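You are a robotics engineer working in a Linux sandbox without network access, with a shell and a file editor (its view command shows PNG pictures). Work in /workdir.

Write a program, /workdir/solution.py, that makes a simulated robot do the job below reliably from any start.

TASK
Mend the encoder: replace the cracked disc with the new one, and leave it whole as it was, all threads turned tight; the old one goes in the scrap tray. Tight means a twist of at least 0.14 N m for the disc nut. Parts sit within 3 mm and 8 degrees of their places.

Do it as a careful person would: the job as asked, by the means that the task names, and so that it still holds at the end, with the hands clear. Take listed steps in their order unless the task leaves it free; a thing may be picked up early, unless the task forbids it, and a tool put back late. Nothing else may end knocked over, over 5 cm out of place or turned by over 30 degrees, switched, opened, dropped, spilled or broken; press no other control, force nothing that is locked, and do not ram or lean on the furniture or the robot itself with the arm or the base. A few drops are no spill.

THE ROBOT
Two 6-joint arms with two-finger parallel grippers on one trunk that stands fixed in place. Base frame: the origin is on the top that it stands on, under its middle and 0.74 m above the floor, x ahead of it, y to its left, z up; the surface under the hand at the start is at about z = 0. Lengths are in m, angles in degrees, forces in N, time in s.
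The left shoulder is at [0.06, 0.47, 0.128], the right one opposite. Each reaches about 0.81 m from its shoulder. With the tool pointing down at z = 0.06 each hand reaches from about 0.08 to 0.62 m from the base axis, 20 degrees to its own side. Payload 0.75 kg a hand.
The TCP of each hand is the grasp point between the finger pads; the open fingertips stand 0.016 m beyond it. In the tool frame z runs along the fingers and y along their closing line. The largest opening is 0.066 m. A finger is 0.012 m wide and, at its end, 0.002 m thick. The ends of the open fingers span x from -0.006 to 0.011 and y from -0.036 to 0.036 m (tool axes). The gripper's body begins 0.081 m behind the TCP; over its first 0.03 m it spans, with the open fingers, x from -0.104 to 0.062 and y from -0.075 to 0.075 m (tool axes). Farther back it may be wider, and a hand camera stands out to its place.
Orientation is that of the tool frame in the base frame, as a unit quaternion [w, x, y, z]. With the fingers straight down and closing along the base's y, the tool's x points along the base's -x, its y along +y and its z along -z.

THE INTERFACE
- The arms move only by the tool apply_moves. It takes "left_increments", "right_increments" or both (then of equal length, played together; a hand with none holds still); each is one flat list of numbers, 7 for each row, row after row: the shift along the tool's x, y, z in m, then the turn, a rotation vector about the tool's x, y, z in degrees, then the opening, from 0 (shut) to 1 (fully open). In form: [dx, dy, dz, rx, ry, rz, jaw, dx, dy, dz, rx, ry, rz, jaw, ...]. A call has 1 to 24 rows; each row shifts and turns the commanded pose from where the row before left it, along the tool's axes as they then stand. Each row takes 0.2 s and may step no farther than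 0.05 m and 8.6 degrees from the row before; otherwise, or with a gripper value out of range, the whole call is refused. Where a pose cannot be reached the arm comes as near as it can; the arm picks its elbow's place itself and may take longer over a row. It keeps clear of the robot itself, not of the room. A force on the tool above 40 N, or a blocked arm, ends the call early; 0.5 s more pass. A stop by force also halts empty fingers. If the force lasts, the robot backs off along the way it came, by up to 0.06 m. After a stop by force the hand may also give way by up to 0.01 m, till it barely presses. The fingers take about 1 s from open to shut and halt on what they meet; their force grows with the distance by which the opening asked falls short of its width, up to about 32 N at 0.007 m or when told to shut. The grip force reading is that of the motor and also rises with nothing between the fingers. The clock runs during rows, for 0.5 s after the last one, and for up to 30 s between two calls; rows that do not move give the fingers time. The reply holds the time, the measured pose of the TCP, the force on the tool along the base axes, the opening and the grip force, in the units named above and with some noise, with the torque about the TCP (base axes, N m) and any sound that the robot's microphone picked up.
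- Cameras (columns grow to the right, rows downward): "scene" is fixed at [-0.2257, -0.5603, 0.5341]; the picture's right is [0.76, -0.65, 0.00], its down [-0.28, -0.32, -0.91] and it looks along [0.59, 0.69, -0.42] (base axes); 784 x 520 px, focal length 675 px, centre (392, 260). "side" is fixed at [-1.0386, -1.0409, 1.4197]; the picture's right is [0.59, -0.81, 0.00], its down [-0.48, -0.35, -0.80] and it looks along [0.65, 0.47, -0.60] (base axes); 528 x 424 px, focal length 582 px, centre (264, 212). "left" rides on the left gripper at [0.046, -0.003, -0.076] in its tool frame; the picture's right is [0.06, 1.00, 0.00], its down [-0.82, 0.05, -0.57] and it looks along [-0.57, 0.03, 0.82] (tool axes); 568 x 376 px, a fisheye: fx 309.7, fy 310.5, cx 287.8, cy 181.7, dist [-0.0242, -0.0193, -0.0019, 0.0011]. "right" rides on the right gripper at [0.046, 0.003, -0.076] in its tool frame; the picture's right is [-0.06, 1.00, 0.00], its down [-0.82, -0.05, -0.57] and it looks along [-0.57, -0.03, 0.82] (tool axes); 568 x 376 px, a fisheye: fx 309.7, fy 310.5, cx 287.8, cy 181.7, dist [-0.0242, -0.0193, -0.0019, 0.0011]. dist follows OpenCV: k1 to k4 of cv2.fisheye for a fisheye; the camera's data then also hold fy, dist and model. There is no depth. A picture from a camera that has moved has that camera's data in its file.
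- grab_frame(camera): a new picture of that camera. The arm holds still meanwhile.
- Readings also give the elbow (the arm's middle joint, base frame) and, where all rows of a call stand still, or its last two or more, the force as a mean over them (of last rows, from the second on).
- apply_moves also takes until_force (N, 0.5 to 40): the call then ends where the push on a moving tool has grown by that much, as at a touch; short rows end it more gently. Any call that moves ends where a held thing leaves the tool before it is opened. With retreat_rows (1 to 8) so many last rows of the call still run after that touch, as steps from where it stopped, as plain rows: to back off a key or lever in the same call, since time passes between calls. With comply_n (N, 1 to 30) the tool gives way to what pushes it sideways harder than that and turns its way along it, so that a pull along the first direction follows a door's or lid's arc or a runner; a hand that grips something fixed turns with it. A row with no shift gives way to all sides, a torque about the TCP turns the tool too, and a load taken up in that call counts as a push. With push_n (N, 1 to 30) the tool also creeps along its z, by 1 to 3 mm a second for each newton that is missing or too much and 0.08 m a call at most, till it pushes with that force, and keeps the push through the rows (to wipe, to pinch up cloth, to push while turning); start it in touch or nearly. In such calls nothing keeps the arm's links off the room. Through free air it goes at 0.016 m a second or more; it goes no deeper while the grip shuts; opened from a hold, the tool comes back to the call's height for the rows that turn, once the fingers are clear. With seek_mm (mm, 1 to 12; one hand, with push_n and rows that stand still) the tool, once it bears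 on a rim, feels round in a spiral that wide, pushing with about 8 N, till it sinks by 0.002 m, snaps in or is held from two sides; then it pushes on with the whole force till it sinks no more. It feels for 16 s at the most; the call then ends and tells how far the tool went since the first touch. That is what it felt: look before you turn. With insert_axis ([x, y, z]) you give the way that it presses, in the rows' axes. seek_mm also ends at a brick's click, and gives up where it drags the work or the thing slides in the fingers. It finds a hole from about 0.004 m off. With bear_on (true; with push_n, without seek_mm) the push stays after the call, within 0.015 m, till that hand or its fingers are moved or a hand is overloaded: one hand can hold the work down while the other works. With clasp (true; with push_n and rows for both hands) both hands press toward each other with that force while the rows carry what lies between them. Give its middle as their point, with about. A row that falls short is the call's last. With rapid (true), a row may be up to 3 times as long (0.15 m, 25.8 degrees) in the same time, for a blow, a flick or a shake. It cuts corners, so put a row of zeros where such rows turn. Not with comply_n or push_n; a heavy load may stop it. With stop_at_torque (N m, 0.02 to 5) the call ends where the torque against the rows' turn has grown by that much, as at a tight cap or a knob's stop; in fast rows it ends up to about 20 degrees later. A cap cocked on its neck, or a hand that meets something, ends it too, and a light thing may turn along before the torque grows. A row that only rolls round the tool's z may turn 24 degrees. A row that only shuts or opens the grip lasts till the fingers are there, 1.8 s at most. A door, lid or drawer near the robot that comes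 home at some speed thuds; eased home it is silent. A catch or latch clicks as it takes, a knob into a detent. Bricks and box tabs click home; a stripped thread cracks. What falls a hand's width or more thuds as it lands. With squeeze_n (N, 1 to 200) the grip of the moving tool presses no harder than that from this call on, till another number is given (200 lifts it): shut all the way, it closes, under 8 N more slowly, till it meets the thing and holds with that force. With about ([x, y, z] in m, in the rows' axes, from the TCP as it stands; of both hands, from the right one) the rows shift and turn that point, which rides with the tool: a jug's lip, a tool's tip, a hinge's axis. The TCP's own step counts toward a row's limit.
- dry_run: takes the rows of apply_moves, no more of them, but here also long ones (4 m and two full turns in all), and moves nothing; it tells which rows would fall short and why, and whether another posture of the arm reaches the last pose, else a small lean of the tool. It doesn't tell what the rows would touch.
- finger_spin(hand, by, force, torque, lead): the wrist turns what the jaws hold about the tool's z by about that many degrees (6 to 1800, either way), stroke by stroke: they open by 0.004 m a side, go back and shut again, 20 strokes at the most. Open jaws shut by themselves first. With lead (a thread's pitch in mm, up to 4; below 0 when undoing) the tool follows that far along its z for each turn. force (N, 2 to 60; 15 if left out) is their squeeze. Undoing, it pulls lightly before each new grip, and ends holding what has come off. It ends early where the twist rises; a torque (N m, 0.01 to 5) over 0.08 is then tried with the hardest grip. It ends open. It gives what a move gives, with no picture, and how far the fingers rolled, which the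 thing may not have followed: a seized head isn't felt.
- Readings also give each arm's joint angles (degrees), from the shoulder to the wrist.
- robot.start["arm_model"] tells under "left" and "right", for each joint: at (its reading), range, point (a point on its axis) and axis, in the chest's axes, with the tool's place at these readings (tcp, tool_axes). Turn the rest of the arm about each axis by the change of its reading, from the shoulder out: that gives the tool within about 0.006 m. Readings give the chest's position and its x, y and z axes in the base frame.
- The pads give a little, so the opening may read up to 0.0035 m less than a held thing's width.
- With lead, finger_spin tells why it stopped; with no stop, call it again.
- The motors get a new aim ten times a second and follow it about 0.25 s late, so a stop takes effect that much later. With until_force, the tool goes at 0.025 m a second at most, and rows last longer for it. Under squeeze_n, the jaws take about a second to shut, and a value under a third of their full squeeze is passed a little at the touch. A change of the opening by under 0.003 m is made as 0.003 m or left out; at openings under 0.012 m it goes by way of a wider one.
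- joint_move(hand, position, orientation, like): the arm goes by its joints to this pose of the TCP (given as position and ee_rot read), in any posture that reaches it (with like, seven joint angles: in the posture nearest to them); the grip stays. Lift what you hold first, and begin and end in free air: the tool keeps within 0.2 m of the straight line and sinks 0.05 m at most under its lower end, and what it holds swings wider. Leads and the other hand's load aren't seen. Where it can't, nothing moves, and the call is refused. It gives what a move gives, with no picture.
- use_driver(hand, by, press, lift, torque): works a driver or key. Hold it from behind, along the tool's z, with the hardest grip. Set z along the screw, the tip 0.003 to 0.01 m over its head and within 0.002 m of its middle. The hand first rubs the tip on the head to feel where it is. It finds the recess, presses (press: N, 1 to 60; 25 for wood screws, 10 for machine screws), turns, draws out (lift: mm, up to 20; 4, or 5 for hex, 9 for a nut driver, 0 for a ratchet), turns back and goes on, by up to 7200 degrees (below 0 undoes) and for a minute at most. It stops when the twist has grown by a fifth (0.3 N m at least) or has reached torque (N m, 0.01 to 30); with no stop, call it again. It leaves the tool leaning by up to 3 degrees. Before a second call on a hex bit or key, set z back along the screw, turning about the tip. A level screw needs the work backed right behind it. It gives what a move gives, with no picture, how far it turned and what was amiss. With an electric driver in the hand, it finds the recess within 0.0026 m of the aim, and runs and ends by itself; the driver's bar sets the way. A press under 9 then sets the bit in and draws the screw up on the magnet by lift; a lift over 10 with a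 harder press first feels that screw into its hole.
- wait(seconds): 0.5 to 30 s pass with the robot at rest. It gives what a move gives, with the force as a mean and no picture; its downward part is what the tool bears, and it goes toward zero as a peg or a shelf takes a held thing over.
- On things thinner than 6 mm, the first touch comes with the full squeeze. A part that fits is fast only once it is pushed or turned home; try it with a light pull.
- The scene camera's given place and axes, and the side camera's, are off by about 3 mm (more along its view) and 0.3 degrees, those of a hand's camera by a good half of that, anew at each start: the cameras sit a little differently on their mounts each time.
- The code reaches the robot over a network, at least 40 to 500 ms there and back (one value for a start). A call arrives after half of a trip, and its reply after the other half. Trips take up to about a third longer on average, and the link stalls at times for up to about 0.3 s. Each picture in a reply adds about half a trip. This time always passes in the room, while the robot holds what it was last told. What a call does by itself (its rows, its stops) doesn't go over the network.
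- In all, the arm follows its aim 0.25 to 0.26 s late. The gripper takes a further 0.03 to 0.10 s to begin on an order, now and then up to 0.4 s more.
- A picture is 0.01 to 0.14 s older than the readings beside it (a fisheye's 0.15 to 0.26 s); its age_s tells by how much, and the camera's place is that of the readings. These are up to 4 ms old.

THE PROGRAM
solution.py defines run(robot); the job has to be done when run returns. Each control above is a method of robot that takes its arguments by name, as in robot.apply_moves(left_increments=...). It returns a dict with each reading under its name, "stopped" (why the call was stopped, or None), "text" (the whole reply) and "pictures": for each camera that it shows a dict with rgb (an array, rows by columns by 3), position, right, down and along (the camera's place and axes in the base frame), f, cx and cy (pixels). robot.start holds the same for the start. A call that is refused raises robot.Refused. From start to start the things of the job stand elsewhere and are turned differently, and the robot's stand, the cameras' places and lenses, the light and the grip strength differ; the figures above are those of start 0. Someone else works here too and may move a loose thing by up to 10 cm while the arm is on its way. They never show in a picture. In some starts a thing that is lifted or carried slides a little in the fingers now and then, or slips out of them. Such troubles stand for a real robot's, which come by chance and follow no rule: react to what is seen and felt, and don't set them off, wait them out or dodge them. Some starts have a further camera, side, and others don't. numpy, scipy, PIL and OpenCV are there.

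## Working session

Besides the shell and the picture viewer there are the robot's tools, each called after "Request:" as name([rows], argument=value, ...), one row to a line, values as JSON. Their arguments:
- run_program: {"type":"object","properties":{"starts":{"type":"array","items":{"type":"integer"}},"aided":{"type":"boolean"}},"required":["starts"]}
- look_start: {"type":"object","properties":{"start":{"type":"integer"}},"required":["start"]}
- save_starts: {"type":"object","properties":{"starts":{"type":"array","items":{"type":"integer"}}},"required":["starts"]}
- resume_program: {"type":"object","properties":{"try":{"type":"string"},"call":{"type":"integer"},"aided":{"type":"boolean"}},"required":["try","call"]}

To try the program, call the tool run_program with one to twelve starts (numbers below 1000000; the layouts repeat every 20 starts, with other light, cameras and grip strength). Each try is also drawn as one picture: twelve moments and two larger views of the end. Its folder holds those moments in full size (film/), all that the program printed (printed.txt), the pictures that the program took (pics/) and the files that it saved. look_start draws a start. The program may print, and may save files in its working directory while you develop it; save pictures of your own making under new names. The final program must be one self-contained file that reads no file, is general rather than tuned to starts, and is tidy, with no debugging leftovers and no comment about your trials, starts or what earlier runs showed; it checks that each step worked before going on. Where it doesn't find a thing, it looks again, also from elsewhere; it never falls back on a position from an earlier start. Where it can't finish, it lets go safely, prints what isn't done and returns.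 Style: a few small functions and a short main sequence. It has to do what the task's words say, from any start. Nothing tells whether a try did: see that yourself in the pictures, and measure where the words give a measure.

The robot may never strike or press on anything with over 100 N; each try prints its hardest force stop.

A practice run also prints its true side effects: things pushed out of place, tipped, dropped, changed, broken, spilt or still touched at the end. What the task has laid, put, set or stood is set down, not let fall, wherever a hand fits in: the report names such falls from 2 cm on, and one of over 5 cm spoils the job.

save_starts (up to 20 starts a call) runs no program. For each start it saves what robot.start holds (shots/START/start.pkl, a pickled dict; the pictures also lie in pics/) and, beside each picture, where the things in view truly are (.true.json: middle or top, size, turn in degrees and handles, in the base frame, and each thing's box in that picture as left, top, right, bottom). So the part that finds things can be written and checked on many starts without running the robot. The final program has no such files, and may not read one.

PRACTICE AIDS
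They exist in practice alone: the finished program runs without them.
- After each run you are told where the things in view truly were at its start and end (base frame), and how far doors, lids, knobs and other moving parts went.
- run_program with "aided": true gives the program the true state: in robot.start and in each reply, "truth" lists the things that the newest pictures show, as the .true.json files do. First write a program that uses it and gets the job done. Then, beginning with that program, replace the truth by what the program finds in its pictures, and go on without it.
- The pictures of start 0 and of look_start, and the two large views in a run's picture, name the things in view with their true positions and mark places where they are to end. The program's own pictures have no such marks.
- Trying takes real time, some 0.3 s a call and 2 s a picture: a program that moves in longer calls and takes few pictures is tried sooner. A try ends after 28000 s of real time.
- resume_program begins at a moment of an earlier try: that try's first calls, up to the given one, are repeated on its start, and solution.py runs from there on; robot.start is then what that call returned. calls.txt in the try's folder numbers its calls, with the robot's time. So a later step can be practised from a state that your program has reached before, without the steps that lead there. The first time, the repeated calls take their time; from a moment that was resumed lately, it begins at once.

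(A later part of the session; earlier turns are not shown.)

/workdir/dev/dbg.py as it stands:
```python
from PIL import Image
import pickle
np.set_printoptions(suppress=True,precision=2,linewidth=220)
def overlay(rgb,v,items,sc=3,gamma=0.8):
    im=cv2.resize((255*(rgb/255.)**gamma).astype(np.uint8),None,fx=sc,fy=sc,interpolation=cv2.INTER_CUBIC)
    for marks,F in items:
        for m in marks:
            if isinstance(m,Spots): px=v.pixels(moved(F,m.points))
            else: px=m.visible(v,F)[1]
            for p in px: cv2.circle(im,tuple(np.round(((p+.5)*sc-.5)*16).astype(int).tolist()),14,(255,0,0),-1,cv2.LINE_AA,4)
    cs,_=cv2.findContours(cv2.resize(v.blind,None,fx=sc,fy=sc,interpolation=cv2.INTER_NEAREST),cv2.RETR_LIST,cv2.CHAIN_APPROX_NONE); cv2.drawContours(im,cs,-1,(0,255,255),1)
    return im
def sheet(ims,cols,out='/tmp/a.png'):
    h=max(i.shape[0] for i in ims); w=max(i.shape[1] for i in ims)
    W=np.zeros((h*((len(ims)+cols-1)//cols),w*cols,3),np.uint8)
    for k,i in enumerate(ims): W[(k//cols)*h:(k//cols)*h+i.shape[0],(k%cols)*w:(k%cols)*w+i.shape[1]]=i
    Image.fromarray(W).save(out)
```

Request:
run_program(starts=[1,3,6,10,11,16], aided=true)

```text
start 1: the program ran to its end; ended at 605 s after 315 calls; force stops 0; side effects: none; picture: runs/026_start1/film.png
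truly, at the start (base frame, m): new disc middle [0.247, -0.22, 0.011], turned -74.0 degrees; encoder cover middle [0.275, -0.02, 0.123], turned -90.0 degrees; scrap top [0.285, 0.21, 0.004], turned -90.0 degrees; leaflet middle [0.488, -0.064, 0.133], turned -95.0 degrees; spares tray middle [0.247, -0.22, 0.01], turned -74.0 degrees; scrap tray middle [0.285, 0.21, 0.01], turned -90.0 degrees
truly, at the end (base frame, m): new disc middle [0.275, -0.02, 0.12], turned -73.0 degrees; disc nut middle [0.275, -0.02, 0.134], turned -122.0 degrees; encoder cover middle [0.275, -0.02, 0.123], turned -90.0 degrees; cracked disc middle [0.292, 0.218, 0.011], turned -90.0 degrees; scrap top [0.285, 0.21, 0.004], turned -90.0 degrees; spares tray middle [0.248, -0.222, 0.01], turned -75.0 degrees; scrap tray middle [0.285, 0.21, 0.01], turned -90.0 degrees; leaflet middle [0.488, -0.064, 0.133], turned -95.0 degrees
roke level 130.4 twist -0.03 gap 20.5 [ -0.28  -0.24 131.11] ([0.275, -0.02, 0.137], 33.0, 0)
[462s #248] grip nut gap 20.5 [ 1.92  0.58 19.41]
[472s #249] stroke level 129.5 twist -0.03 gap 20.5 [ -0.27   0.24 128.29] ([0.275, -0.02, 0.136], 63.0, 0)
[480s #253] grip nut gap 20.5 [ 0.87  0.27 20.27]
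[490s #254] stroke level 128.6 twist -0.06 gap 20.5 [ -0.45   0.08 128.87] ([0.275, -0.02, 0.136], 93.0, 0)
[497s #258] grip nut gap 20.5 [ 1.1   0.86 21.28]
[505s #259] stroke level 127.6 twist -0.05 gap 20.5 [ -0.22   0.13 128.06] ([0.275, -0.02, 0.135], 122.0, 0)
[515s #264] grip nut gap 20.5 [ 1.77 -0.26 17.65]
[521s #265]   # 265 stopped in row 19 (right hand): the torque grew by the amount asked; the commanded pose is now the measured one
[521s #265] stroke level 127.0 twist 0.13 gap 20.5 [ -0.29   0.13 128.47] ([0.275, -0.02, 0.134], -111.0, 0)
[526s #270] twist 0.03835535865022533 [0.11 0.11 0.16 0.2  0.22] ([0.275, -0.02, 0.134], -121.0, 0)
[539s #278]    sight 34 cover [ 134. -156.] [0.98] 0.98
[539s #278]    measure 34 cover [0.98] [ 129.73 -155.58   -4.68] [-0.04 -0.23  0.  ]
[542s #280]    measure 35 cover [0.98] [ 129.73 -155.98   -2.94] [-0.03 -0.23 -0.  ]
[546s #282] grip cover gap 54.1 [ 1.53 -0.83 35.87]
[555s #287]    servo 36 [0.96 1.   1.  ] [270.24 -22.37 130.18] [-0.07 -0.16  1.27]
[555s #287]    measure 36 cover [0.85] [270.74 -23.27 153.82] [-1.07  0.87  0.19]
[555s #287] line up [ 0.26 -0.24 40.82] [-1.07  0.87  0.19] in hand [ 2.06 -0.14 33.98] ([0.275, -0.02, 0.177], -90.0, 1)
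[563s #292]    servo 37 [0.99 1.   1.  ] [270.99 -23.6  130.25] [0.13 0.24 1.29]
[563s #292]    measure 37 cover [0.92] [270.39 -22.52 113.8 ] [-1.08  0.28 -0.16]
[563s #292] line up [-0.09  0.51  0.8 ] [-1.08  0.28 -0.16] in hand [ 2.07 -0.16 33.88] ([0.275, -0.019, 0.137], -90.0, 1)
[572s #298] lowered [ -0.35  -0.19 102.22] [-4.5 -9.6  0.8] ([0.275, -0.019, 0.125], -90.0, 2)
[577s #301] pressed [ -0.46  -0.04 101.31] [-3.  -8.5  3.8] ([0.275, -0.019, 0.125], -90.0, 2)
[581s #304]    servo 38 [0.91 0.98 1.   1.  ] [270.64 -22.35 130.74] [-0.22  0.05  1.45]
[581s #304]    measure 38 cover [0.99] [270.33 -22.92 100.15] [0.14 0.28 0.  ]
[581s #304] check [-0.15  0.11  0.15] 0.31337622174475493 ([0.275, -0.02, 0.124], -90.0, 0)
[593s #310] push 16 [ 2.   4.1 19.9] [-1.13  0.17  1.63] ([0.275, -0.019, 0.124], -90.0, 0)
[596s #311]   # 311 heard: snap
[596s #311] push 22 [-0.8 -2.5 26.8] [-1.9  -0.28  0.57] ([0.275, -0.02, 0.123], -90.0, 0)
The encoder is mended.

start 3: the program ran to its end; ended at 369 s after 173 calls; force stops 0; side effects: none; picture: runs/026_start3/film.png
truly, at the start (base frame, m): new disc middle [0.174, -0.188, 0.011], turned -106.0 degrees; encoder cover middle [0.225, 0.03, 0.123], turned -90.0 degrees; scrap top [0.235, 0.26, 0.004], turned -90.0 degrees; leaflet middle [0.472, 0.035, 0.133], turned -99.0 degrees; scrap tray middle [0.235, 0.26, 0.01], turned -90.0 degrees; spares tray middle [0.174, -0.188, 0.01], turned -106.0 degrees
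truly, at the end (base frame, m): new disc middle [0.174, -0.188, 0.011], turned -106.0 degrees; disc nut middle [0.294, 0.149, 0.007], turned 139.0 degrees; encoder cover middle [0.137, 0.185, 0.023], turned -91.0 degrees; cracked disc middle [0.241, 0.261, 0.011], turned -92.0 degrees; scrap top [0.235, 0.26, 0.004], turned -90.0 degrees; scrap tray middle [0.235, 0.26, 0.01], turned -90.0 degrees; spares tray middle [0.174, -0.188, 0.01], turned -106.0 degrees; leaflet middle [0.501, 0.028, 0.133], turned -96.0 degrees; calculator middle [0.555, 0.5, 0.01], turned -99.0 degrees
ked disc [249.92 256.29   6.8 ] [0.1 0.2 4.3] ([0.241, 0.261, 0.011], -92.0, 1)
[279s #132]    sight 21 cracked disc [248. 260.] [0.95] 0.95
[279s #132] scrap check [(array([248., 260.,   0.]), array([0.05], dtype=float32))]
[289s #137]    sight 22 new disc [ 442. -194.] [0.55] 0.55
[289s #137]    measure 22 new disc [0.21 0.44 0.3  0.21] [ 366.78 -147.59   -0.28] [-0.14 -0.    0.  ]
Once more, as the new disc is not where it was.
[296s #140]    sight 23 new disc [ 368. -148.] [0.52] 0.52
[299s #142]    sight 24 new disc [ 368. -146.  402.   42.  426.  192.] [0.51 0.51 0.56] 0.56
[299s #142] found new disc [ 368. -146.    0.] ([0.174, -0.188, 0.011], -106.0, 0)
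[305s #145]    sight 25 new disc [ 384. -152.  394.  -56.  410.   50.] [0.49 0.56 0.66] 0.66
[305s #145]    measure 25 new disc [0.13 0.62 0.22 0.06] [ 387.68 -146.56    2.11] [-0.06 -0.06  0.  ]
Once more, as the new disc is not where it was.
[309s #147]    sight 26 new disc [ 382. -156.  408.   28.  418.  102.  428.  186.] [0.47 0.55 0.46 0.57] 0.57
[312s #149]    sight 27 new disc [ 382. -154.  410.   32.  418.  108.  430.  190.] [0.48 0.56 0.48 0.54] 0.56
[312s #149] found new disc [410.  32.   0.] ([0.174, -0.188, 0.011], -106.0, 0)
[322s #153]    sight 28 new disc [420. -32. 430. 100. 446. 204.] [0.46 0.49 0.63] 0.63
[322s #153]    measure 28 new disc [0.09 0.29 0.37 0.  ] [418.39  36.79   3.25] [-0.02  0.07  0.  ]
Once more, as the new disc is not where it was.
[328s #156]    sight 29 new disc [ 450.  178.  532. -242.  532.  284.] [0.52 0.52 0.45] 0.52
[331s #158]    sight 30 new disc [ 446.  176.  452.  228.  478. -202.] [0.58 0.67 0.46] 0.67
[331s #158] found new disc [446. 176.   0.] ([0.174, -0.188, 0.011], -106.0, 0)
[339s #161]    sight 31 new disc [476. 276.] [0.55] 0.55
[339s #161]    measure 31 new disc [0.1  0.44 0.27 0.14] [441.69 184.61   1.24] [ 0.   -0.07  0.  ]
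Once more, as the new disc is not where it was.
[347s #164]    sight 32 new disc [452. 240. 512. 480.] [0.46 0.54] 0.54
[350s #166]    sight 33 new disc [430.  68.] [0.47] 0.47
[354s #168]    sight 34 new disc [ 440.  136.  448.  186.  456.  234.  484. -224.] [0.5  0.52 0.71 0.47] 0.71
[354s #168] found new disc [456. 234.   0.] ([0.174, -0.188, 0.011], -106.0, 0)
[361s #171]    sight 35 new disc [] [] 0.40
[361s #171]    measure 35 new disc [0.07 0.12 0.15 0.18] [448.3  241.58   0.01] [-0.02 -0.06  0.  ]
Stopped, as the new disc is not where it was. Not done: fitting the new disc, tightening the nut, closing the cover.

start 6: the program ran to its end; ended at 322 s after 185 calls; force stops 0; side effects: none; picture: runs/026_start6/film.png
truly, at the start (base frame, m): new disc middle [0.165, -0.063, 0.011], turned -68.0 degrees; encoder cover middle [0.275, 0.03, 0.123], turned -90.0 degrees; scrap top [0.285, 0.26, 0.004], turned -90.0 degrees; scrap tray middle [0.285, 0.26, 0.01], turned -90.0 degrees; leaflet middle [0.53, 0.122, 0.133], turned -110.0 degrees
truly, at the end (base frame, m): new disc middle [0.165, -0.063, 0.011], turned -68.0 degrees; disc nut middle [0.067, 0.136, 0.007], turned 74.0 degrees; encoder cover middle [0.175, 0.177, 0.023], turned -90.0 degrees; cracked disc middle [0.3, 0.255, 0.011], turned -90.0 degrees; scrap top [0.285, 0.26, 0.004], turned -90.0 degrees; scrap tray middle [0.285, 0.26, 0.01], turned -90.0 degrees; spares tray middle [0.165, -0.063, 0.01], turned -68.0 degrees; leaflet middle [0.586, 0.107, 0.133], turned -111.0 degrees
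  sight 21 cracked disc [294. 266.] [0.91] 0.91
[236s #136] scrap check [(array([294., 266.,   0.]), array([0.04], dtype=float32))]
[245s #141]    sight 22 new disc [] [] 0.38
[245s #141]    measure 22 new disc [0.11 0.44 0.21 0.1 ] [397.68 -25.87   0.93] [0.04 0.08 0.  ]
Once more, as the new disc is not where it was.
[251s #144]    sight 23 new disc [522. 318.] [0.53] 0.53
[253s #146]    sight 24 new disc [438.  84. 462. 154.] [0.46 0.56] 0.56
[260s #149]    sight 25 new disc [] [] 0.44
[267s #152]    sight 26 new disc [ 148. -432.  398.  -24.] [0.61 0.59] 0.61
[273s #155]    sight 27 new disc [138. 446. 476. 144. 532. 160.] [0.93 0.61 0.71] 0.93
[273s #155] found new disc [476. 144.   0.] ([0.165, -0.063, 0.011], -68.0, 0)
[278s #158]    sight 28 new disc [540. 324.] [0.48] 0.48
[278s #158]    measure 28 new disc [0.06 0.38 0.3  0.07] [477.33 138.03  -3.37] [0.04 0.17 0.  ]
Once more, as the new disc is not where it was.
[281s #160]    sight 29 new disc [ 534.  282.  538. -150.  542.  490.] [0.59 0.52 0.72] 0.72
[284s #162]    sight 30 new disc [] [] 0.44
[286s #164]    sight 31 new disc [440. -48.] [0.52] 0.52
[289s #166]    sight 32 new disc [526. 170. 538. 274.] [0.47 0.7 ] 0.70
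[289s #166] found new disc [538. 274.   0.] ([0.165, -0.063, 0.011], -68.0, 0)
[295s #169]    sight 33 new disc [540. 480. 546. 262.] [0.95 0.63] 0.95
[295s #169]    measure 33 new disc [0.15 0.38 0.34 0.16] [548.36 267.96   2.13] [0.02 0.21 0.  ]
Once more, as the new disc is not where it was.
[298s #171]    sight 34 new disc [490.  26. 540. 484. 548. 542. 550. 264.] [0.48 0.69 0.51 0.66] 0.69
[301s #173]    sight 35 new disc [466.  60. 540. 268.] [0.51 0.52] 0.52
[301s #173] found new disc [540. 268.   0.] ([0.165, -0.063, 0.011], -68.0, 0)
[306s #176]    sight 36 new disc [542. 480. 550. 262.] [0.95 0.56] 0.95
[306s #176]    measure 36 new disc [0.14 0.38 0.27 0.14] [554.87 269.71   2.07] [-0.15  0.1   0.  ]
Once more, as the new disc is not where it was.
[309s #178]    sight 37 new disc [540. 484. 548. 542. 554. 262.] [0.71 0.52 0.59] 0.71
[312s #180]    sight 38 new disc [466.  58. 544. 270.] [0.51 0.53] 0.53
[312s #180] found new disc [544. 270.   0.] ([0.165, -0.063, 0.011], -68.0, 0)
[317s #183]    sight 39 new disc [542. 482. 552. 260.] [0.95 0.6 ] 0.95
[317s #183]    measure 39 new disc [0.26 0.47 0.52 0.23] [557.76 260.07  -3.9 ] [-0.03 -0.18  0.  ]
Stopped, as the new disc is not where it was. Not done: fitting the new disc, tightening the nut, closing the cover.

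start 10: the program ran to its end; ended at 387 s after 203 calls; force stops 0; side effects: none; picture: runs/026_start10/film.png
truly, at the start (base frame, m): new disc middle [0.156, -0.011, 0.011], turned -78.0 degrees; encoder cover middle [0.275, 0.08, 0.123], turned -90.0 degrees; scrap top [0.285, 0.31, 0.004], turned -90.0 degrees; scrap tray middle [0.285, 0.31, 0.01], turned -90.0 degrees
truly, at the end (base frame, m): new disc middle [0.275, 0.08, 0.12], turned -40.0 degrees; disc nut middle [0.201, 0.2, 0.007], turned 65.0 degrees; encoder cover middle [0.084, 0.141, 0.023], turned -89.0 degrees; cracked disc middle [0.304, 0.306, 0.011], turned -122.0 degrees; scrap top [0.284, 0.311, 0.004], turned -90.0 degrees; scrap tray middle [0.284, 0.311, 0.01], turned -90.0 degrees; spares tray middle [0.156, -0.011, 0.01], turned -78.0 degrees
5]    measure 25 new disc [0.93 0.83 0.72 0.12] [275.34  91.37 140.19] [-1.12 -0.24  0.3 ]
[282s #145] line up [-0.7   0.19  0.19] [-1.12 -0.24  0.3 ] in hand [ 2.62  0.1  20.65] ([0.274, 0.08, 0.147], -40.0, 2)
[291s #150] lowered [ -1.51   0.58 129.84] [-0.2  1.8  1.7] ([0.273, 0.081, 0.137], -40.0, 1)
[302s #156] pressed [  0.04   0.21 113.64] [-1.6  2.1  1.1] ([0.275, 0.08, 0.12], -40.0, 0)
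[306s #159]    servo 26 [0.99 1.   1.  ] [275.98  91.03 130.26] [-0.15  0.03 -0.77]
[306s #159]    measure 26 new disc [0.97 0.7  0.74 0.59] [275.79  91.15 114.45] [-0.05  0.64  0.  ]
[306s #159] check [-0.24 -0.03  1.45] 0.6430208194091063 ([0.275, 0.08, 0.12], -40.0, 0)
[314s #164]    sight 27 nut [200. 218. 200. 220.] [0.86 0.86] 0.86
[314s #164]    measure 27 nut [0.67 1.  ] [198.34 218.04  -1.78] [ 0.14 -0.19  0.  ]
[316s #166]    measure 28 nut [0. 0.] [199.34 221.04   1.22] [ 0.14 -0.19  0.  ]
Once more, as the nut is not where it was.
[322s #169]    sight 29 nut [148. 134.] [0.66] 0.66
[325s #171]    sight 30 nut [] [] 0.00
[328s #173]    sight 31 nut [150. 134.] [0.74] 0.74
[328s #173] found nut [150. 134.   0.] ([0.146, 0.123, 0.007], 107.0, 0)
[335s #176]    sight 32 nut [148. 136.] [0.88] 0.88
[335s #176]    measure 32 nut [0.65 1.  ] [148.27 134.82   0.4 ] [0.05 0.01 0.  ]
[338s #178]    measure 33 nut [0.91 1.  ] [148.27 136.72  -1.47] [ 0.54 -0.03  0.  ]
[342s #180] grip nut gap 20.9 [ 0.69  0.09 19.56]
[353s #185]    servo 34 [1. 1. 1.] [275.8   91.19 129.92] [ 0.15 -0.1  -0.61]
[353s #185]    measure 34 nut [0.48 1.  ] [274.07  90.8  152.3 ] [-0.34 -0.02  0.08]
Once more, as the nut is not as it was in the fingers.
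[353s #186]    servo 35 [1. 1. 1.] [276.16  91.05 130.29] [-0.01  0.01 -0.65]
[353s #186]    measure 35 nut [0.43 1.  ] [273.95  90.97 152.02] [-0.34 -0.03  0.08]
Once more, as the nut is not as it was in the fingers.
[353s #187]    servo 36 [1. 1. 1.] [276.09  91.11 130.23] [-0.01 -0.01 -0.64]
[353s #187]    measure 36 nut [0.47 1.  ] [273.9   91.01 151.78] [-0.33 -0.02  0.06]
Once more, as the nut is not as it was in the fingers.
[353s #188]    servo 37 [1. 1. 1.] [276.11  91.13 130.13] [-0.04 -0.   -0.67]
[353s #188]    measure 37 nut [0.45 1.  ] [273.82  91.02 151.65] [-0.29 -0.01  0.09]
Stopped, as the nut is not as it was in the fingers. Not done: tightening the nut, closing the cover.
[360s #191] choose [200. 216.   0.] [200. 216.   0.]
[377s #199] set down nut [199.66 214.28   7.05] [-0.8  1.1  4.3] ([0.201, 0.2, 0.007], 65.0, 1)

start 11: the program ran to its end; ended at 375 s after 197 calls; force stops 0; side effects: none; picture: runs/026_start11/film.png
truly, at the start (base frame, m): new disc middle [0.007, -0.253, 0.011], turned -53.0 degrees; encoder cover middle [0.125, -0.07, 0.123], turned -90.0 degrees; scrap top [0.135, 0.16, 0.004], turned -90.0 degrees; calculator middle [0.455, 0.4, 0.01], turned -99.0 degrees; insulating tape middle [0.485, -0.57, 0.01], turned -90.0 degrees
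truly, at the end (base frame, m): new disc middle [0.007, -0.253, 0.011], turned -53.0 degrees; disc nut middle [0.246, -0.101, 0.007], turned 61.0 degrees; encoder cover middle [0.202, -0.217, 0.023], turned -90.0 degrees; cracked disc middle [0.141, 0.163, 0.011], turned -89.0 degrees; scrap top [0.135, 0.16, 0.004], turned -90.0 degrees; scrap tray middle [0.135, 0.16, 0.01], turned -90.0 degrees; calculator middle [0.455, 0.4, 0.01], turned -99.0 degrees; spares tray middle [0.007, -0.253, 0.01], turned -53.0 degrees; leaflet middle [0.423, -0.012, 0.133], turned -84.0 degrees; insulating tape middle [0.485, -0.57, 0.01], turned -90.0 degrees
.94] 0.94
[292s #156] scrap check [(array([142., 164.,   0.]), array([0.05], dtype=float32))]
[300s #160]    sight 27 new disc [ 366. -222.] [0.47] 0.47
[300s #160]    measure 27 new disc [0.11 0.35 0.32 0.12] [ 357.38 -215.37   -3.14] [-0.1  -0.12  0.  ]
Once more, as the new disc is not where it was.
[306s #163]    sight 28 new disc [ 326.  136.  342.  -26.  358. -214.  408.  -58.  458.  158.] [0.57 0.57 0.49 0.45 0.55] 0.57
[309s #165]    sight 29 new disc [ 328.  146.  342.  -32.  358. -218.] [0.5  0.5  0.45] 0.50
[309s #165] found new disc [328. 146.   0.] ([0.007, -0.253, 0.011], -53.0, 0)
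[318s #169]    sight 30 new disc [412. 274.] [0.53] 0.53
[318s #169]    measure 30 new disc [0.09 0.47 0.21 0.07] [327.55 142.12  -3.25] [ 0.08 -0.    0.  ]
Once more, as the new disc is not where it was.
[324s #172]    sight 31 new disc [326. 178. 404. 376. 416. 554. 418. 444.] [0.5  0.7  0.54 0.71] 0.71
[327s #174]    sight 32 new disc [ 162.  514.  340.  -12.  350. -132.  356.  102.  390.  554.  436.  182.] [0.55 0.54 0.5  0.57 0.53 0.6 ] 0.60
[330s #176]    sight 33 new disc [404. 374. 418. 444. 444. 554.] [0.5  0.52 0.54] 0.54
[330s #176] found new disc [418. 444.   0.] ([0.007, -0.253, 0.011], -53.0, 0)
[336s #179]    sight 34 new disc [406. 438. 426. 554.] [0.51 0.65] 0.65
[336s #179]    measure 34 new disc [0.35 0.22 0.36 0.02] [410.69 439.95   2.1 ] [-0.03 -0.21  0.  ]
Once more, as the new disc is not where it was.
[343s #182]    sight 35 new disc [376. 182. 402.  -4. 408. 442. 420. 554. 518. 418.] [0.45 0.5  0.51 0.45 0.55] 0.55
[346s #184]    sight 36 new disc [402. 374. 414. 442. 468. 362. 514. 358.] [0.54 0.64 0.49 0.74] 0.74
[346s #184] found new disc [414. 442.   0.] ([0.007, -0.253, 0.011], -53.0, 0)
[352s #187]    sight 37 new disc [406. 438. 424. 554.] [0.51 0.63] 0.63
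[352s #187]    measure 37 new disc [0.33 0.33 0.46 0.05] [410.63 440.18   1.71] [ 0.17 -0.24  0.  ]
Once more, as the new disc is not where it was.
[359s #190]    sight 38 new disc [406. 442. 520. 420.] [0.52 0.5 ] 0.52
[362s #192]    sight 39 new disc [402. 374. 414. 440. 474. 360. 514. 358.] [0.53 0.63 0.5  0.76] 0.76
[362s #192] found new disc [414. 440.   0.] ([0.007, -0.253, 0.011], -53.0, 0)
[368s #195]    sight 40 new disc [408. 440. 422. 554.] [0.49 0.63] 0.63
[368s #195]    measure 40 new disc [0.19 0.35 0.49 0.05] [410.63 440.32  -0.16] [ 0.22 -0.17  0.  ]
Stopped, as the new disc is not where it was. Not done: fitting the new disc, tightening the nut, closing the cover.

start 16: the program ran to its end; ended at 520 s after 306 calls; force stops 0; side effects: none; picture: runs/026_start16/film.png
truly, at the start (base frame, m): new disc middle [0.188, -0.235, 0.011], turned -108.0 degrees; encoder cover middle [0.125, -0.02, 0.123], turned -90.0 degrees; scrap top [0.135, 0.21, 0.004], turned -90.0 degrees; leaflet middle [0.413, -0.121, 0.133], turned -91.0 degrees; spares tray middle [0.188, -0.235, 0.01], turned -108.0 degrees; scrap tray middle [0.135, 0.21, 0.01], turned -90.0 degrees
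truly, at the end (base frame, m): new disc middle [0.125, -0.02, 0.12], turned -108.0 degrees; disc nut middle [0.125, -0.02, 0.134], turned -119.0 degrees; encoder cover middle [0.125, -0.02, 0.123], turned -101.0 degrees; cracked disc middle [0.15, 0.218, 0.011], turned -99.0 degrees; scrap top [0.135, 0.21, 0.004], turned -90.0 degrees; spares tray middle [0.188, -0.235, 0.01], turned -108.0 degrees; scrap tray middle [0.135, 0.21, 0.01], turned -90.0 degrees; leaflet middle [0.413, -0.121, 0.133], turned -91.0 degrees; calculator middle [0.455, 0.45, 0.01], turned -99.0 degrees; insulating tape middle [0.485, -0.52, 0.01], turned -90.0 degrees
#237] stroke level 130.4 twist -0.03 gap 20.4 [ -0.02   0.25 131.15] ([0.125, -0.02, 0.137], 54.0, 0)
[398s #242] grip nut gap 20.4 [ 0.91  0.54 20.46]
[408s #243] stroke level 129.5 twist -0.03 gap 20.4 [ -0.42  -0.05 129.72] ([0.125, -0.02, 0.136], 84.0, 0)
[415s #247] grip nut gap 20.4 [ 1.13  0.25 20.56]
[421s #248] stroke level 128.6 twist -0.03 gap 20.4 [ -0.21   0.25 128.91] ([0.125, -0.02, 0.136], 114.0, 0)
[428s #253] grip nut gap 20.4 [ 1.86 -0.86 19.08]
[435s #254] stroke level 127.7 twist -0.01 gap 20.4 [ -0.26   0.63 128.73] ([0.125, -0.02, 0.135], 144.0, 0)
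[442s #258] grip nut gap 20.4 [ 2.42  0.51 19.6 ]
[448s #259]   # 259 stopped in row 20 (right hand): the torque grew by the amount asked; the commanded pose is now the measured one
[448s #259] stroke level 127.0 twist 0.11 gap 20.4 [ -0.62   0.21 127.32] ([0.125, -0.02, 0.134], -110.0, 0)
[452s #263] twist 0.029433533687400162 [0.17 0.17 0.19 0.24] ([0.125, -0.02, 0.134], -118.0, 0)
[463s #271]    sight 37 cover [266. -72.] [0.88] 0.88
[463s #271]    measure 37 cover [0.96] [264.46 -71.39  -2.12] [ 0.01 -0.1   0.  ]
[466s #274]    measure 38 cover [0.98] [264.53 -71.36  -1.29] [ 0.01 -0.1  -0.  ]
[471s #277] grip cover gap 53.6 [ 1.29 -0.87 35.08]
[480s #282]    servo 39 [0.98 0.98 1.  ] [130.62 -24.49 129.71] [-0.05 -0.22 -1.81]
[480s #282]    measure 39 cover [0.85] [128.93 -24.08 153.2 ] [ 0.42 -0.38 -0.07]
[480s #282] line up [-1.67  0.24 40.2 ] [ 0.42 -0.38 -0.07] in hand [ 2.47 -0.26 36.15] ([0.123, -0.02, 0.176], -101.0, 1)
[482s #284]    servo 40 [1. 1. 1.] [130.88 -24.09 130.1 ] [ 0.15  0.26 -1.61]
[482s #284]    measure 40 cover [0.91] [130.42 -23.77 114.48] [ 1.29 -0.76 -0.06]
[482s #284] line up [-0.18  0.55  1.48] [ 1.29 -0.76 -0.06] in hand [ 2.48 -0.25 36.12] ([0.125, -0.02, 0.138], -101.0, 2)
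[487s #287] lowered [ -0.27  -0.38 101.91] [-0.6 -1.2  2. ] ([0.125, -0.02, 0.125], -101.0, 1)
[491s #290] pressed [ -0.44  -0.43 101.11] [-0.7 -7.7 -2.3] ([0.125, -0.02, 0.125], -101.0, 0)
[495s #293]    servo 41 [0.98 0.98 1.   0.98] [130.91 -24.87 130.85] [ 0.14 -0.14 -1.89]
[495s #293]    measure 41 cover [0.98] [130.51 -24.39 100.07] [-0.07  0.15  0.  ]
[495s #293] check [-0.09 -0.07  0.07] 0.16181273258236717 ([0.125, -0.02, 0.124], -101.0, 0)
[509s #301] push 16 [ 0.6  3.2 18.5] [-0.96  0.37  0.95] ([0.125, -0.02, 0.124], -101.0, 1)
[512s #302]   # 302 heard: snap
[512s #302] push 22 [ 0.5  0.1 24.9] [-0.87  0.25  0.46] ([0.125, -0.02, 0.123], -101.0, 0)
The encoder is mended.
```

```bash
cd /workdir; for s in 3 6 10 11; do echo == $s; head -32 runs/026_start$s/printed.txt | grep -v "stroke\|grip nut" | cut -c1-200; done; cat dev/notes.py; cat dev/load.py
```

```text
== 3
[12s #7]    servo 1 [0.95 0.95 1.   1.  ] [239.7   22.57 124.55] [-1.89 -1.89 -1.38]
[12s #7] first fix right [234.98  27.4   -0.  ] [ 0.    0.   -1.38] bias [-1.36 -0.7   0.55  2.49 -0.92 -1.  ]
[27s #14]    servo 7 [0.84 1.   1.   1.  ] [224.06  22.4  129.1 ] [-0.76 -1.13 -0.81]
[27s #14] first fix left [234.98  27.4   -0.  ] [ 0.    0.   -1.38] bias [-2.73  1.36 -2.24  0.71  2.03 -3.19]
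[27s #14]    sight 3 new disc [ 148. -494.  368. -150.] [0.66 0.49] 0.66
[27s #14]    sight 4 new disc [ 178. -188.  368. -150.  426.   26.  494.   54.  512.  -18.  548. -176.  554. -128.] [0.94 0.48 0.67 0.5  0.52 0.53 0.5 ] 0.94
[27s #14] found new disc [ 368. -150.    0.] ([0.174, -0.188, 0.011], -106.0, 0)
[33s #17]    servo 12 [0.95 1.   1.   0.99] [241.79  30.84 128.82] [-0.08 -0.07 -1.2 ]
[36s #19]    servo 13 [1.   0.98 1.   1.  ] [234.95  27.61 130.15] [-0.06  0.29 -1.86]
[44s #23]   # 23 heard: pop
[44s #23] grip cover gap 54.0 [ 1.2  -0.79 35.11]
[53s #27] choose [144. 176.   0.] [144. 176.   0.]
[71s #35] set down cover [143.72 175.25   2.02] [ 0.6 -2.4  3.8] ([0.137, 0.185, 0.023], -91.0, 0)
[85s #42]    servo 15 [0.97 1.   1.  ] [234.9   27.46 129.94] [ 0.13 -0.27 -0.91]
[88s #44]    servo 16 [0.97 1.   1.  ] [235.37  26.99 130.02] [-0.06  0.04 -1.39]
[202s #96] choose [304. 144.   0.] [304. 144.   0.]
[219s #103] set down nut [304.71 145.54  -0.49] [ 0.5 -1.8  3.8] ([0.294, 0.148, 0.007], 139.0, 1)
[233s #110]    servo 18 [0.98 0.97 1.  ] [234.69  27.52 130.19] [-0.02 -0.07 -1.35]
== 6
[11s #7]    servo 0 [1.   0.54 1.   0.95] [287.43  41.3  123.05] [-0.36 -4.8   0.69]
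[11s #7] first fix right [275.67  42.11  -0.  ] [-0.   -0.    0.69] bias [-1.96  2.16 -3.91  4.19  4.28 -0.98]
[22s #14]    servo 8 [0.97 0.96 1.   0.91] [270.11  34.78 122.19] [ 1.08  1.01 -0.24]
[22s #14] first fix left [275.67  42.11  -0.  ] [-0.   -0.    0.69] bias [ 0.22 -2.02  1.76 -0.95 -0.87  1.03]
[22s #14]    sight 3 new disc [ 144. -492.  402.  -26.  534.   28.] [0.65 0.48 0.62] 0.65
[22s #14]    sight 4 new disc [164. -48. 396. -18.] [0.99 0.46] 0.99
[22s #14] found new disc [396. -18.   0.] ([0.165, -0.063, 0.011], -68.0, 0)
[27s #17]    servo 12 [1.   0.98 1.   1.  ] [274.41  39.07 136.92] [-0.34  0.51  0.47]
[29s #19]    servo 13 [1.   0.95 1.   0.99] [275.51  42.28 129.99] [-0.04  0.02  0.59]
[39s #25]   # 25 heard: pop
[39s #25] grip cover gap 54.0 [ 2.22  0.9  35.83]
[46s #29] choose [176. 192.   0.] [176. 192.   0.]
[59s #36] set down cover [174.29 194.43  -3.36] [-1.2  1.9  1.5] ([0.175, 0.177, 0.023], -90.0, 0)
[70s #43]    servo 15 [1.   0.99 1.  ] [275.92  41.77 130.24] [0.11 0.03 0.73]
[72s #45]    servo 16 [0.99 0.99 1.  ] [275.61  42.4  130.14] [ 0.   -0.05  0.66]
[172s #98] choose [ 72. 160.   0.] [ 72. 160.   0.]
[189s #107] set down nut [ 71.56 155.14  -2.44] [-0.1  2.4  3.1] ([0.067, 0.136, 0.007], 74.0, 2)
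[199s #114]    servo 18 [0.99 0.99 1.  ] [275.53  41.95 129.81] [ 0.01 -0.02  0.86]
== 10
[12s #7]    servo 0 [1.   0.64 1.   0.96] [284.24  91.14 127.74] [ 0.01 -3.44 -0.65]
[12s #7] first fix right [276.03  91.18  -0.  ] [ 0.   -0.   -0.65] bias [-1.35  1.58 -2.43  2.87  2.84 -0.73]
[25s #14]    servo 8 [0.86 0.95 1.   0.98] [289.27  86.58 133.96] [ 0.07 -2.18  2.64]
[25s #14] first fix left [276.03  91.18  -0.  ] [ 0.   -0.   -0.65] bias [-0.69 -2.91  2.63  2.2   0.49 -3.67]
[25s #14]    sight 3 new disc [376. 164.] [0.53] 0.53
[25s #14]    sight 4 new disc [154.   2.] [1.] 1.00
[25s #14]    sight 5 new disc [  34.   44.  152.    0.  482. -212.] [0.5  0.98 0.52] 0.98
[25s #14] found new disc [152.   0.   0.] ([0.156, -0.011, 0.011], -78.0, 0)
[31s #17]    servo 12 [0.96 0.82 0.   0.96] [268.44  90.37 136.75] [ 0.3  -1.2  -0.63]
[33s #19]    servo 13 [1.   0.98 1.   1.  ] [276.42  91.28 129.55] [ 0.02  1.2  -0.73]
[38s #21] grip cover gap 54.0 [ 1.61  0.4  35.87]
[41s #22]   # 22 heard: pop
[46s #25] choose [ 96. 152.   0.] [ 96. 152.   0.]
[62s #33] set down cover [ 97.28 151.65  -1.35] [-0.1  0.2  1.6] ([0.093, 0.139, 0.023], -90.0, 0)
[75s #40]    servo 15 [1. 1. 1.] [275.78  91.04 130.27] [-0.06 -0.1  -0.55]
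[77s #42]    servo 16 [0.98 1.   1.  ] [275.9   91.2  130.16] [ 0.05 -0.12 -0.52]
[182s #93] choose [200. 216.   0.] [200. 216.   0.]
[200s #101] set down nut [197.79 218.88  -1.22] [ 0.2 -0.4  2.4] ([0.201, 0.205, 0.007], 106.0, 1)
== 11
[12s #7]    servo 2 [0.91 1.   1.   0.97] [110.42 -69.01 128.05] [ 1.23  3.71 -1.95]
[12s #7] first fix right [119.48 -72.19  -0.  ] [ 0.    0.   -1.95] bias [ 2.21  0.74 -1.07 -3.8   1.46  1.66]
[24s #14]    servo 8 [0.82 0.94 1.   1.  ] [130.78 -66.61 128.73] [-0.14  1.19  2.4 ]
[24s #14] first fix left [119.48 -72.19  -0.  ] [ 0.    0.   -1.95] bias [ 0.61  0.63 -0.9  -1.21  0.23 -3.9 ]
[24s #14]    sight 3 new disc [ 322.  120.  352. -218.] [0.53 0.47] 0.53
[24s #14]    sight 4 new disc [ 124. -424.] [0.5] 0.50
[24s #14]    sight 5 new disc [ 354. -228.] [0.47] 0.47
[24s #14] found new disc [ 354. -228.    0.] ([0.007, -0.253, 0.011], -53.0, 0)
[33s #18]    servo 12 [0.39 0.98 0.   1.  ] [117.23 -71.11 130.38] [-0.15 -0.92 -1.93]
[33s #18]    servo 12 [0.39 0.98 0.   1.  ] [117.23 -71.11 130.38] [-0.15 -0.92 -1.93]
[35s #20]    servo 13 [0.53 0.92 0.   1.  ] [117.27 -71.14 130.42] [-0.08 -0.58 -1.94]
[35s #20]    servo 13 [0.59 0.92 0.   1.  ] [117.32 -71.14 130.32] [-0.07 -0.05 -1.87]
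[37s #22]    servo 14 [0.78 0.91 0.   0.9 ] [117.09 -71.66 130.33] [-0.16 -1.25 -1.63]
[40s #24]    servo 15 [1.   0.98 1.   1.  ] [120.87 -71.94 129.8 ] [ 0.08  1.52 -2.06]
[44s #26] grip cover gap 54.1 [ 1.16 -1.14 37.79]
[47s #27]   # 27 heard: pop
[52s #30] choose [ 200. -216.    0.] [ 200. -216.    0.]
[67s #38] set down cover [ 198.34 -217.01   -0.92] [-0.1 -1.1  1.9] ([0.202, -0.217, 0.023], -90.0, 0)
[79s #45]    servo 17 [0.95 1.   1.  ] [119.27 -72.14 130.07] [-0.04 -0.05 -2.24]
[82s #47]    servo 18 [0.98 1.   1.  ] [119.36 -72.16 130.36] [-0.14 -0.14 -2.05]
exec(open('/workdir/dev/load.py').read())
# notes.py RUN view... : overlays
D=load(sys.argv[1]); parts={p.name:p for p in (make_cover(),make_nut(),make_disc('cracked disc',0,0),make_disc('new disc',0,0))}
ims=[]; nums=[int(a) for a in sys.argv[2:]] or sorted({n[0] for n in D['notes']})
for k in nums:
    v=mkview(D['views'][k]); items=[]; im=None
    for n,name,F,tool in D['notes']:
        if n==k and name!='inspect':
            F=v.tool@np.linalg.inv(tool)@F
            items.append((servo_marks(name!='servo') if name.startswith('servo') else parts[name].marks,F))
    im=overlay(v.rgb,v,items,2); cv2.putText(im,str(k),(10,40),0,1.2,(255,255,0),2)
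    ims.append(im[:560,200:940] if len(nums)>2 else im)
sheet(ims,min(3,len(ims)) if len(ims)!=4 else 2)
import sys,pickle
sys.path.insert(0,'/tmp')
exec(open('/tmp/lib.py').read())
exec(open('/workdir/dev/dbg.py').read())
def load(d):
    return pickle.load(open(f'/workdir/runs/{d}/dev.pkl','rb'))
def mkview(e):
    p=dict(e['picture'],rgb=cv2.imdecode(e['picture']['rgb'],1))
    v=View(p,e['bench'],e['tool'],e['mount'],e['gap']); v.rgb=p['rgb']; v.e=e
    return v
```

View /workdir/runs/026_start6/film.png

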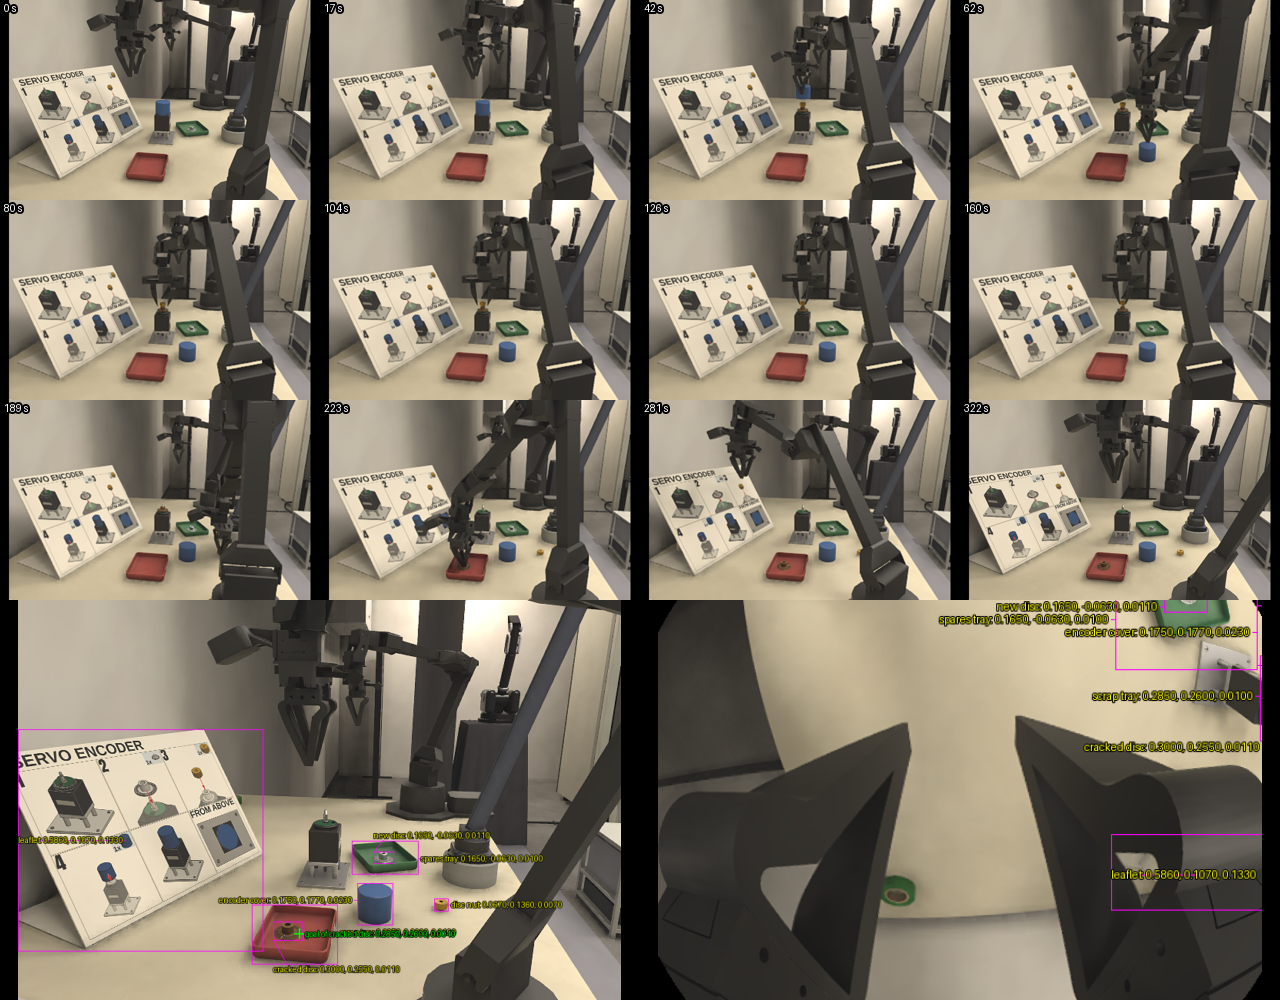

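```bash
cd /workdir; cat dev/dbg.py; python3 dev/notes.py 026_start10 27 28 32 33 34 37; tail -32 runs/026_start1/printed.txt >/dev/null; grep -h "measure.* nut" runs/026_*/printed.txt
```

```text
from PIL import Image
import pickle
np.set_printoptions(suppress=True,precision=2,linewidth=220)
def overlay(rgb,v,items,sc=3,gamma=0.8):
    im=cv2.resize((255*(rgb/255.)**gamma).astype(np.uint8),None,fx=sc,fy=sc,interpolation=cv2.INTER_CUBIC)
    for marks,F in items:
        for m in marks:
            if isinstance(m,Spots): px=v.pixels(moved(F,m.points))
            else: px=m.visible(v,F)[1]
            for p in px: cv2.circle(im,tuple(np.round(((p+.5)*sc-.5)*16).astype(int).tolist()),14,(255,0,0),-1,cv2.LINE_AA,4)
    cs,_=cv2.findContours(cv2.resize(v.blind,None,fx=sc,fy=sc,interpolation=cv2.INTER_NEAREST),cv2.RETR_LIST,cv2.CHAIN_APPROX_NONE); cv2.drawContours(im,cs,-1,(0,255,255),1)
    return im
def sheet(ims,cols,out='/tmp/a.png'):
    h=max(i.shape[0] for i in ims); w=max(i.shape[1] for i in ims)
    W=np.zeros((h*((len(ims)+cols-1)//cols),w*cols,3),np.uint8)
    for k,i in enumerate(ims): W[(k//cols)*h:(k//cols)*h+i.shape[0],(k%cols)*w:(k%cols)*w+i.shape[1]]=i
    Image.fromarray(W).save(out)
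[371s #202]    measure 30 nut [0.71 1.  ] [ 324.23 -341.21   -4.37] [ 0.21 -0.13  0.  ]
[376s #206]    measure 31 nut [0.83 1.  ] [ 324.97 -340.64   -4.85] [ 0.59 -0.33 -0.  ]
[396s #217]    measure 32 nut [0.73 0.76] [269.97 -22.22 156.66] [-0.72 -0.01  0.24]
[404s #222]    measure 33 nut [0.71 0.95] [270.54 -22.33 140.02] [-0.78 -0.04  0.42]
[314s #164]    measure 27 nut [0.67 1.  ] [198.34 218.04  -1.78] [ 0.14 -0.19  0.  ]
[316s #166]    measure 28 nut [0. 0.] [199.34 221.04   1.22] [ 0.14 -0.19  0.  ]
[335s #176]    measure 32 nut [0.65 1.  ] [148.27 134.82   0.4 ] [0.05 0.01 0.  ]
[338s #178]    measure 33 nut [0.91 1.  ] [148.27 136.72  -1.47] [ 0.54 -0.03  0.  ]
[353s #185]    measure 34 nut [0.48 1.  ] [274.07  90.8  152.3 ] [-0.34 -0.02  0.08]
[353s #186]    measure 35 nut [0.43 1.  ] [273.95  90.97 152.02] [-0.34 -0.03  0.08]
[353s #187]    measure 36 nut [0.47 1.  ] [273.9   91.01 151.78] [-0.33 -0.02  0.06]
[353s #188]    measure 37 nut [0.45 1.  ] [273.82  91.02 151.65] [-0.29 -0.01  0.09]
[330s #205]    measure 33 nut [0.9 1. ] [  86.02 -177.53   -1.15] [-0.04 -0.32  0.  ]
[332s #207]    measure 34 nut [0.8 1. ] [  86.88 -177.77   -2.06] [-0.04 -0.79 -0.  ]
[345s #215]    measure 35 nut [0.61 0.76] [131.61 -23.33 157.26] [-0.07  0.09  0.3 ]
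[347s #217]    measure 36 nut [0.63 0.76] [131.03 -24.48 139.78] [-0.15  0.04  0.33]
```

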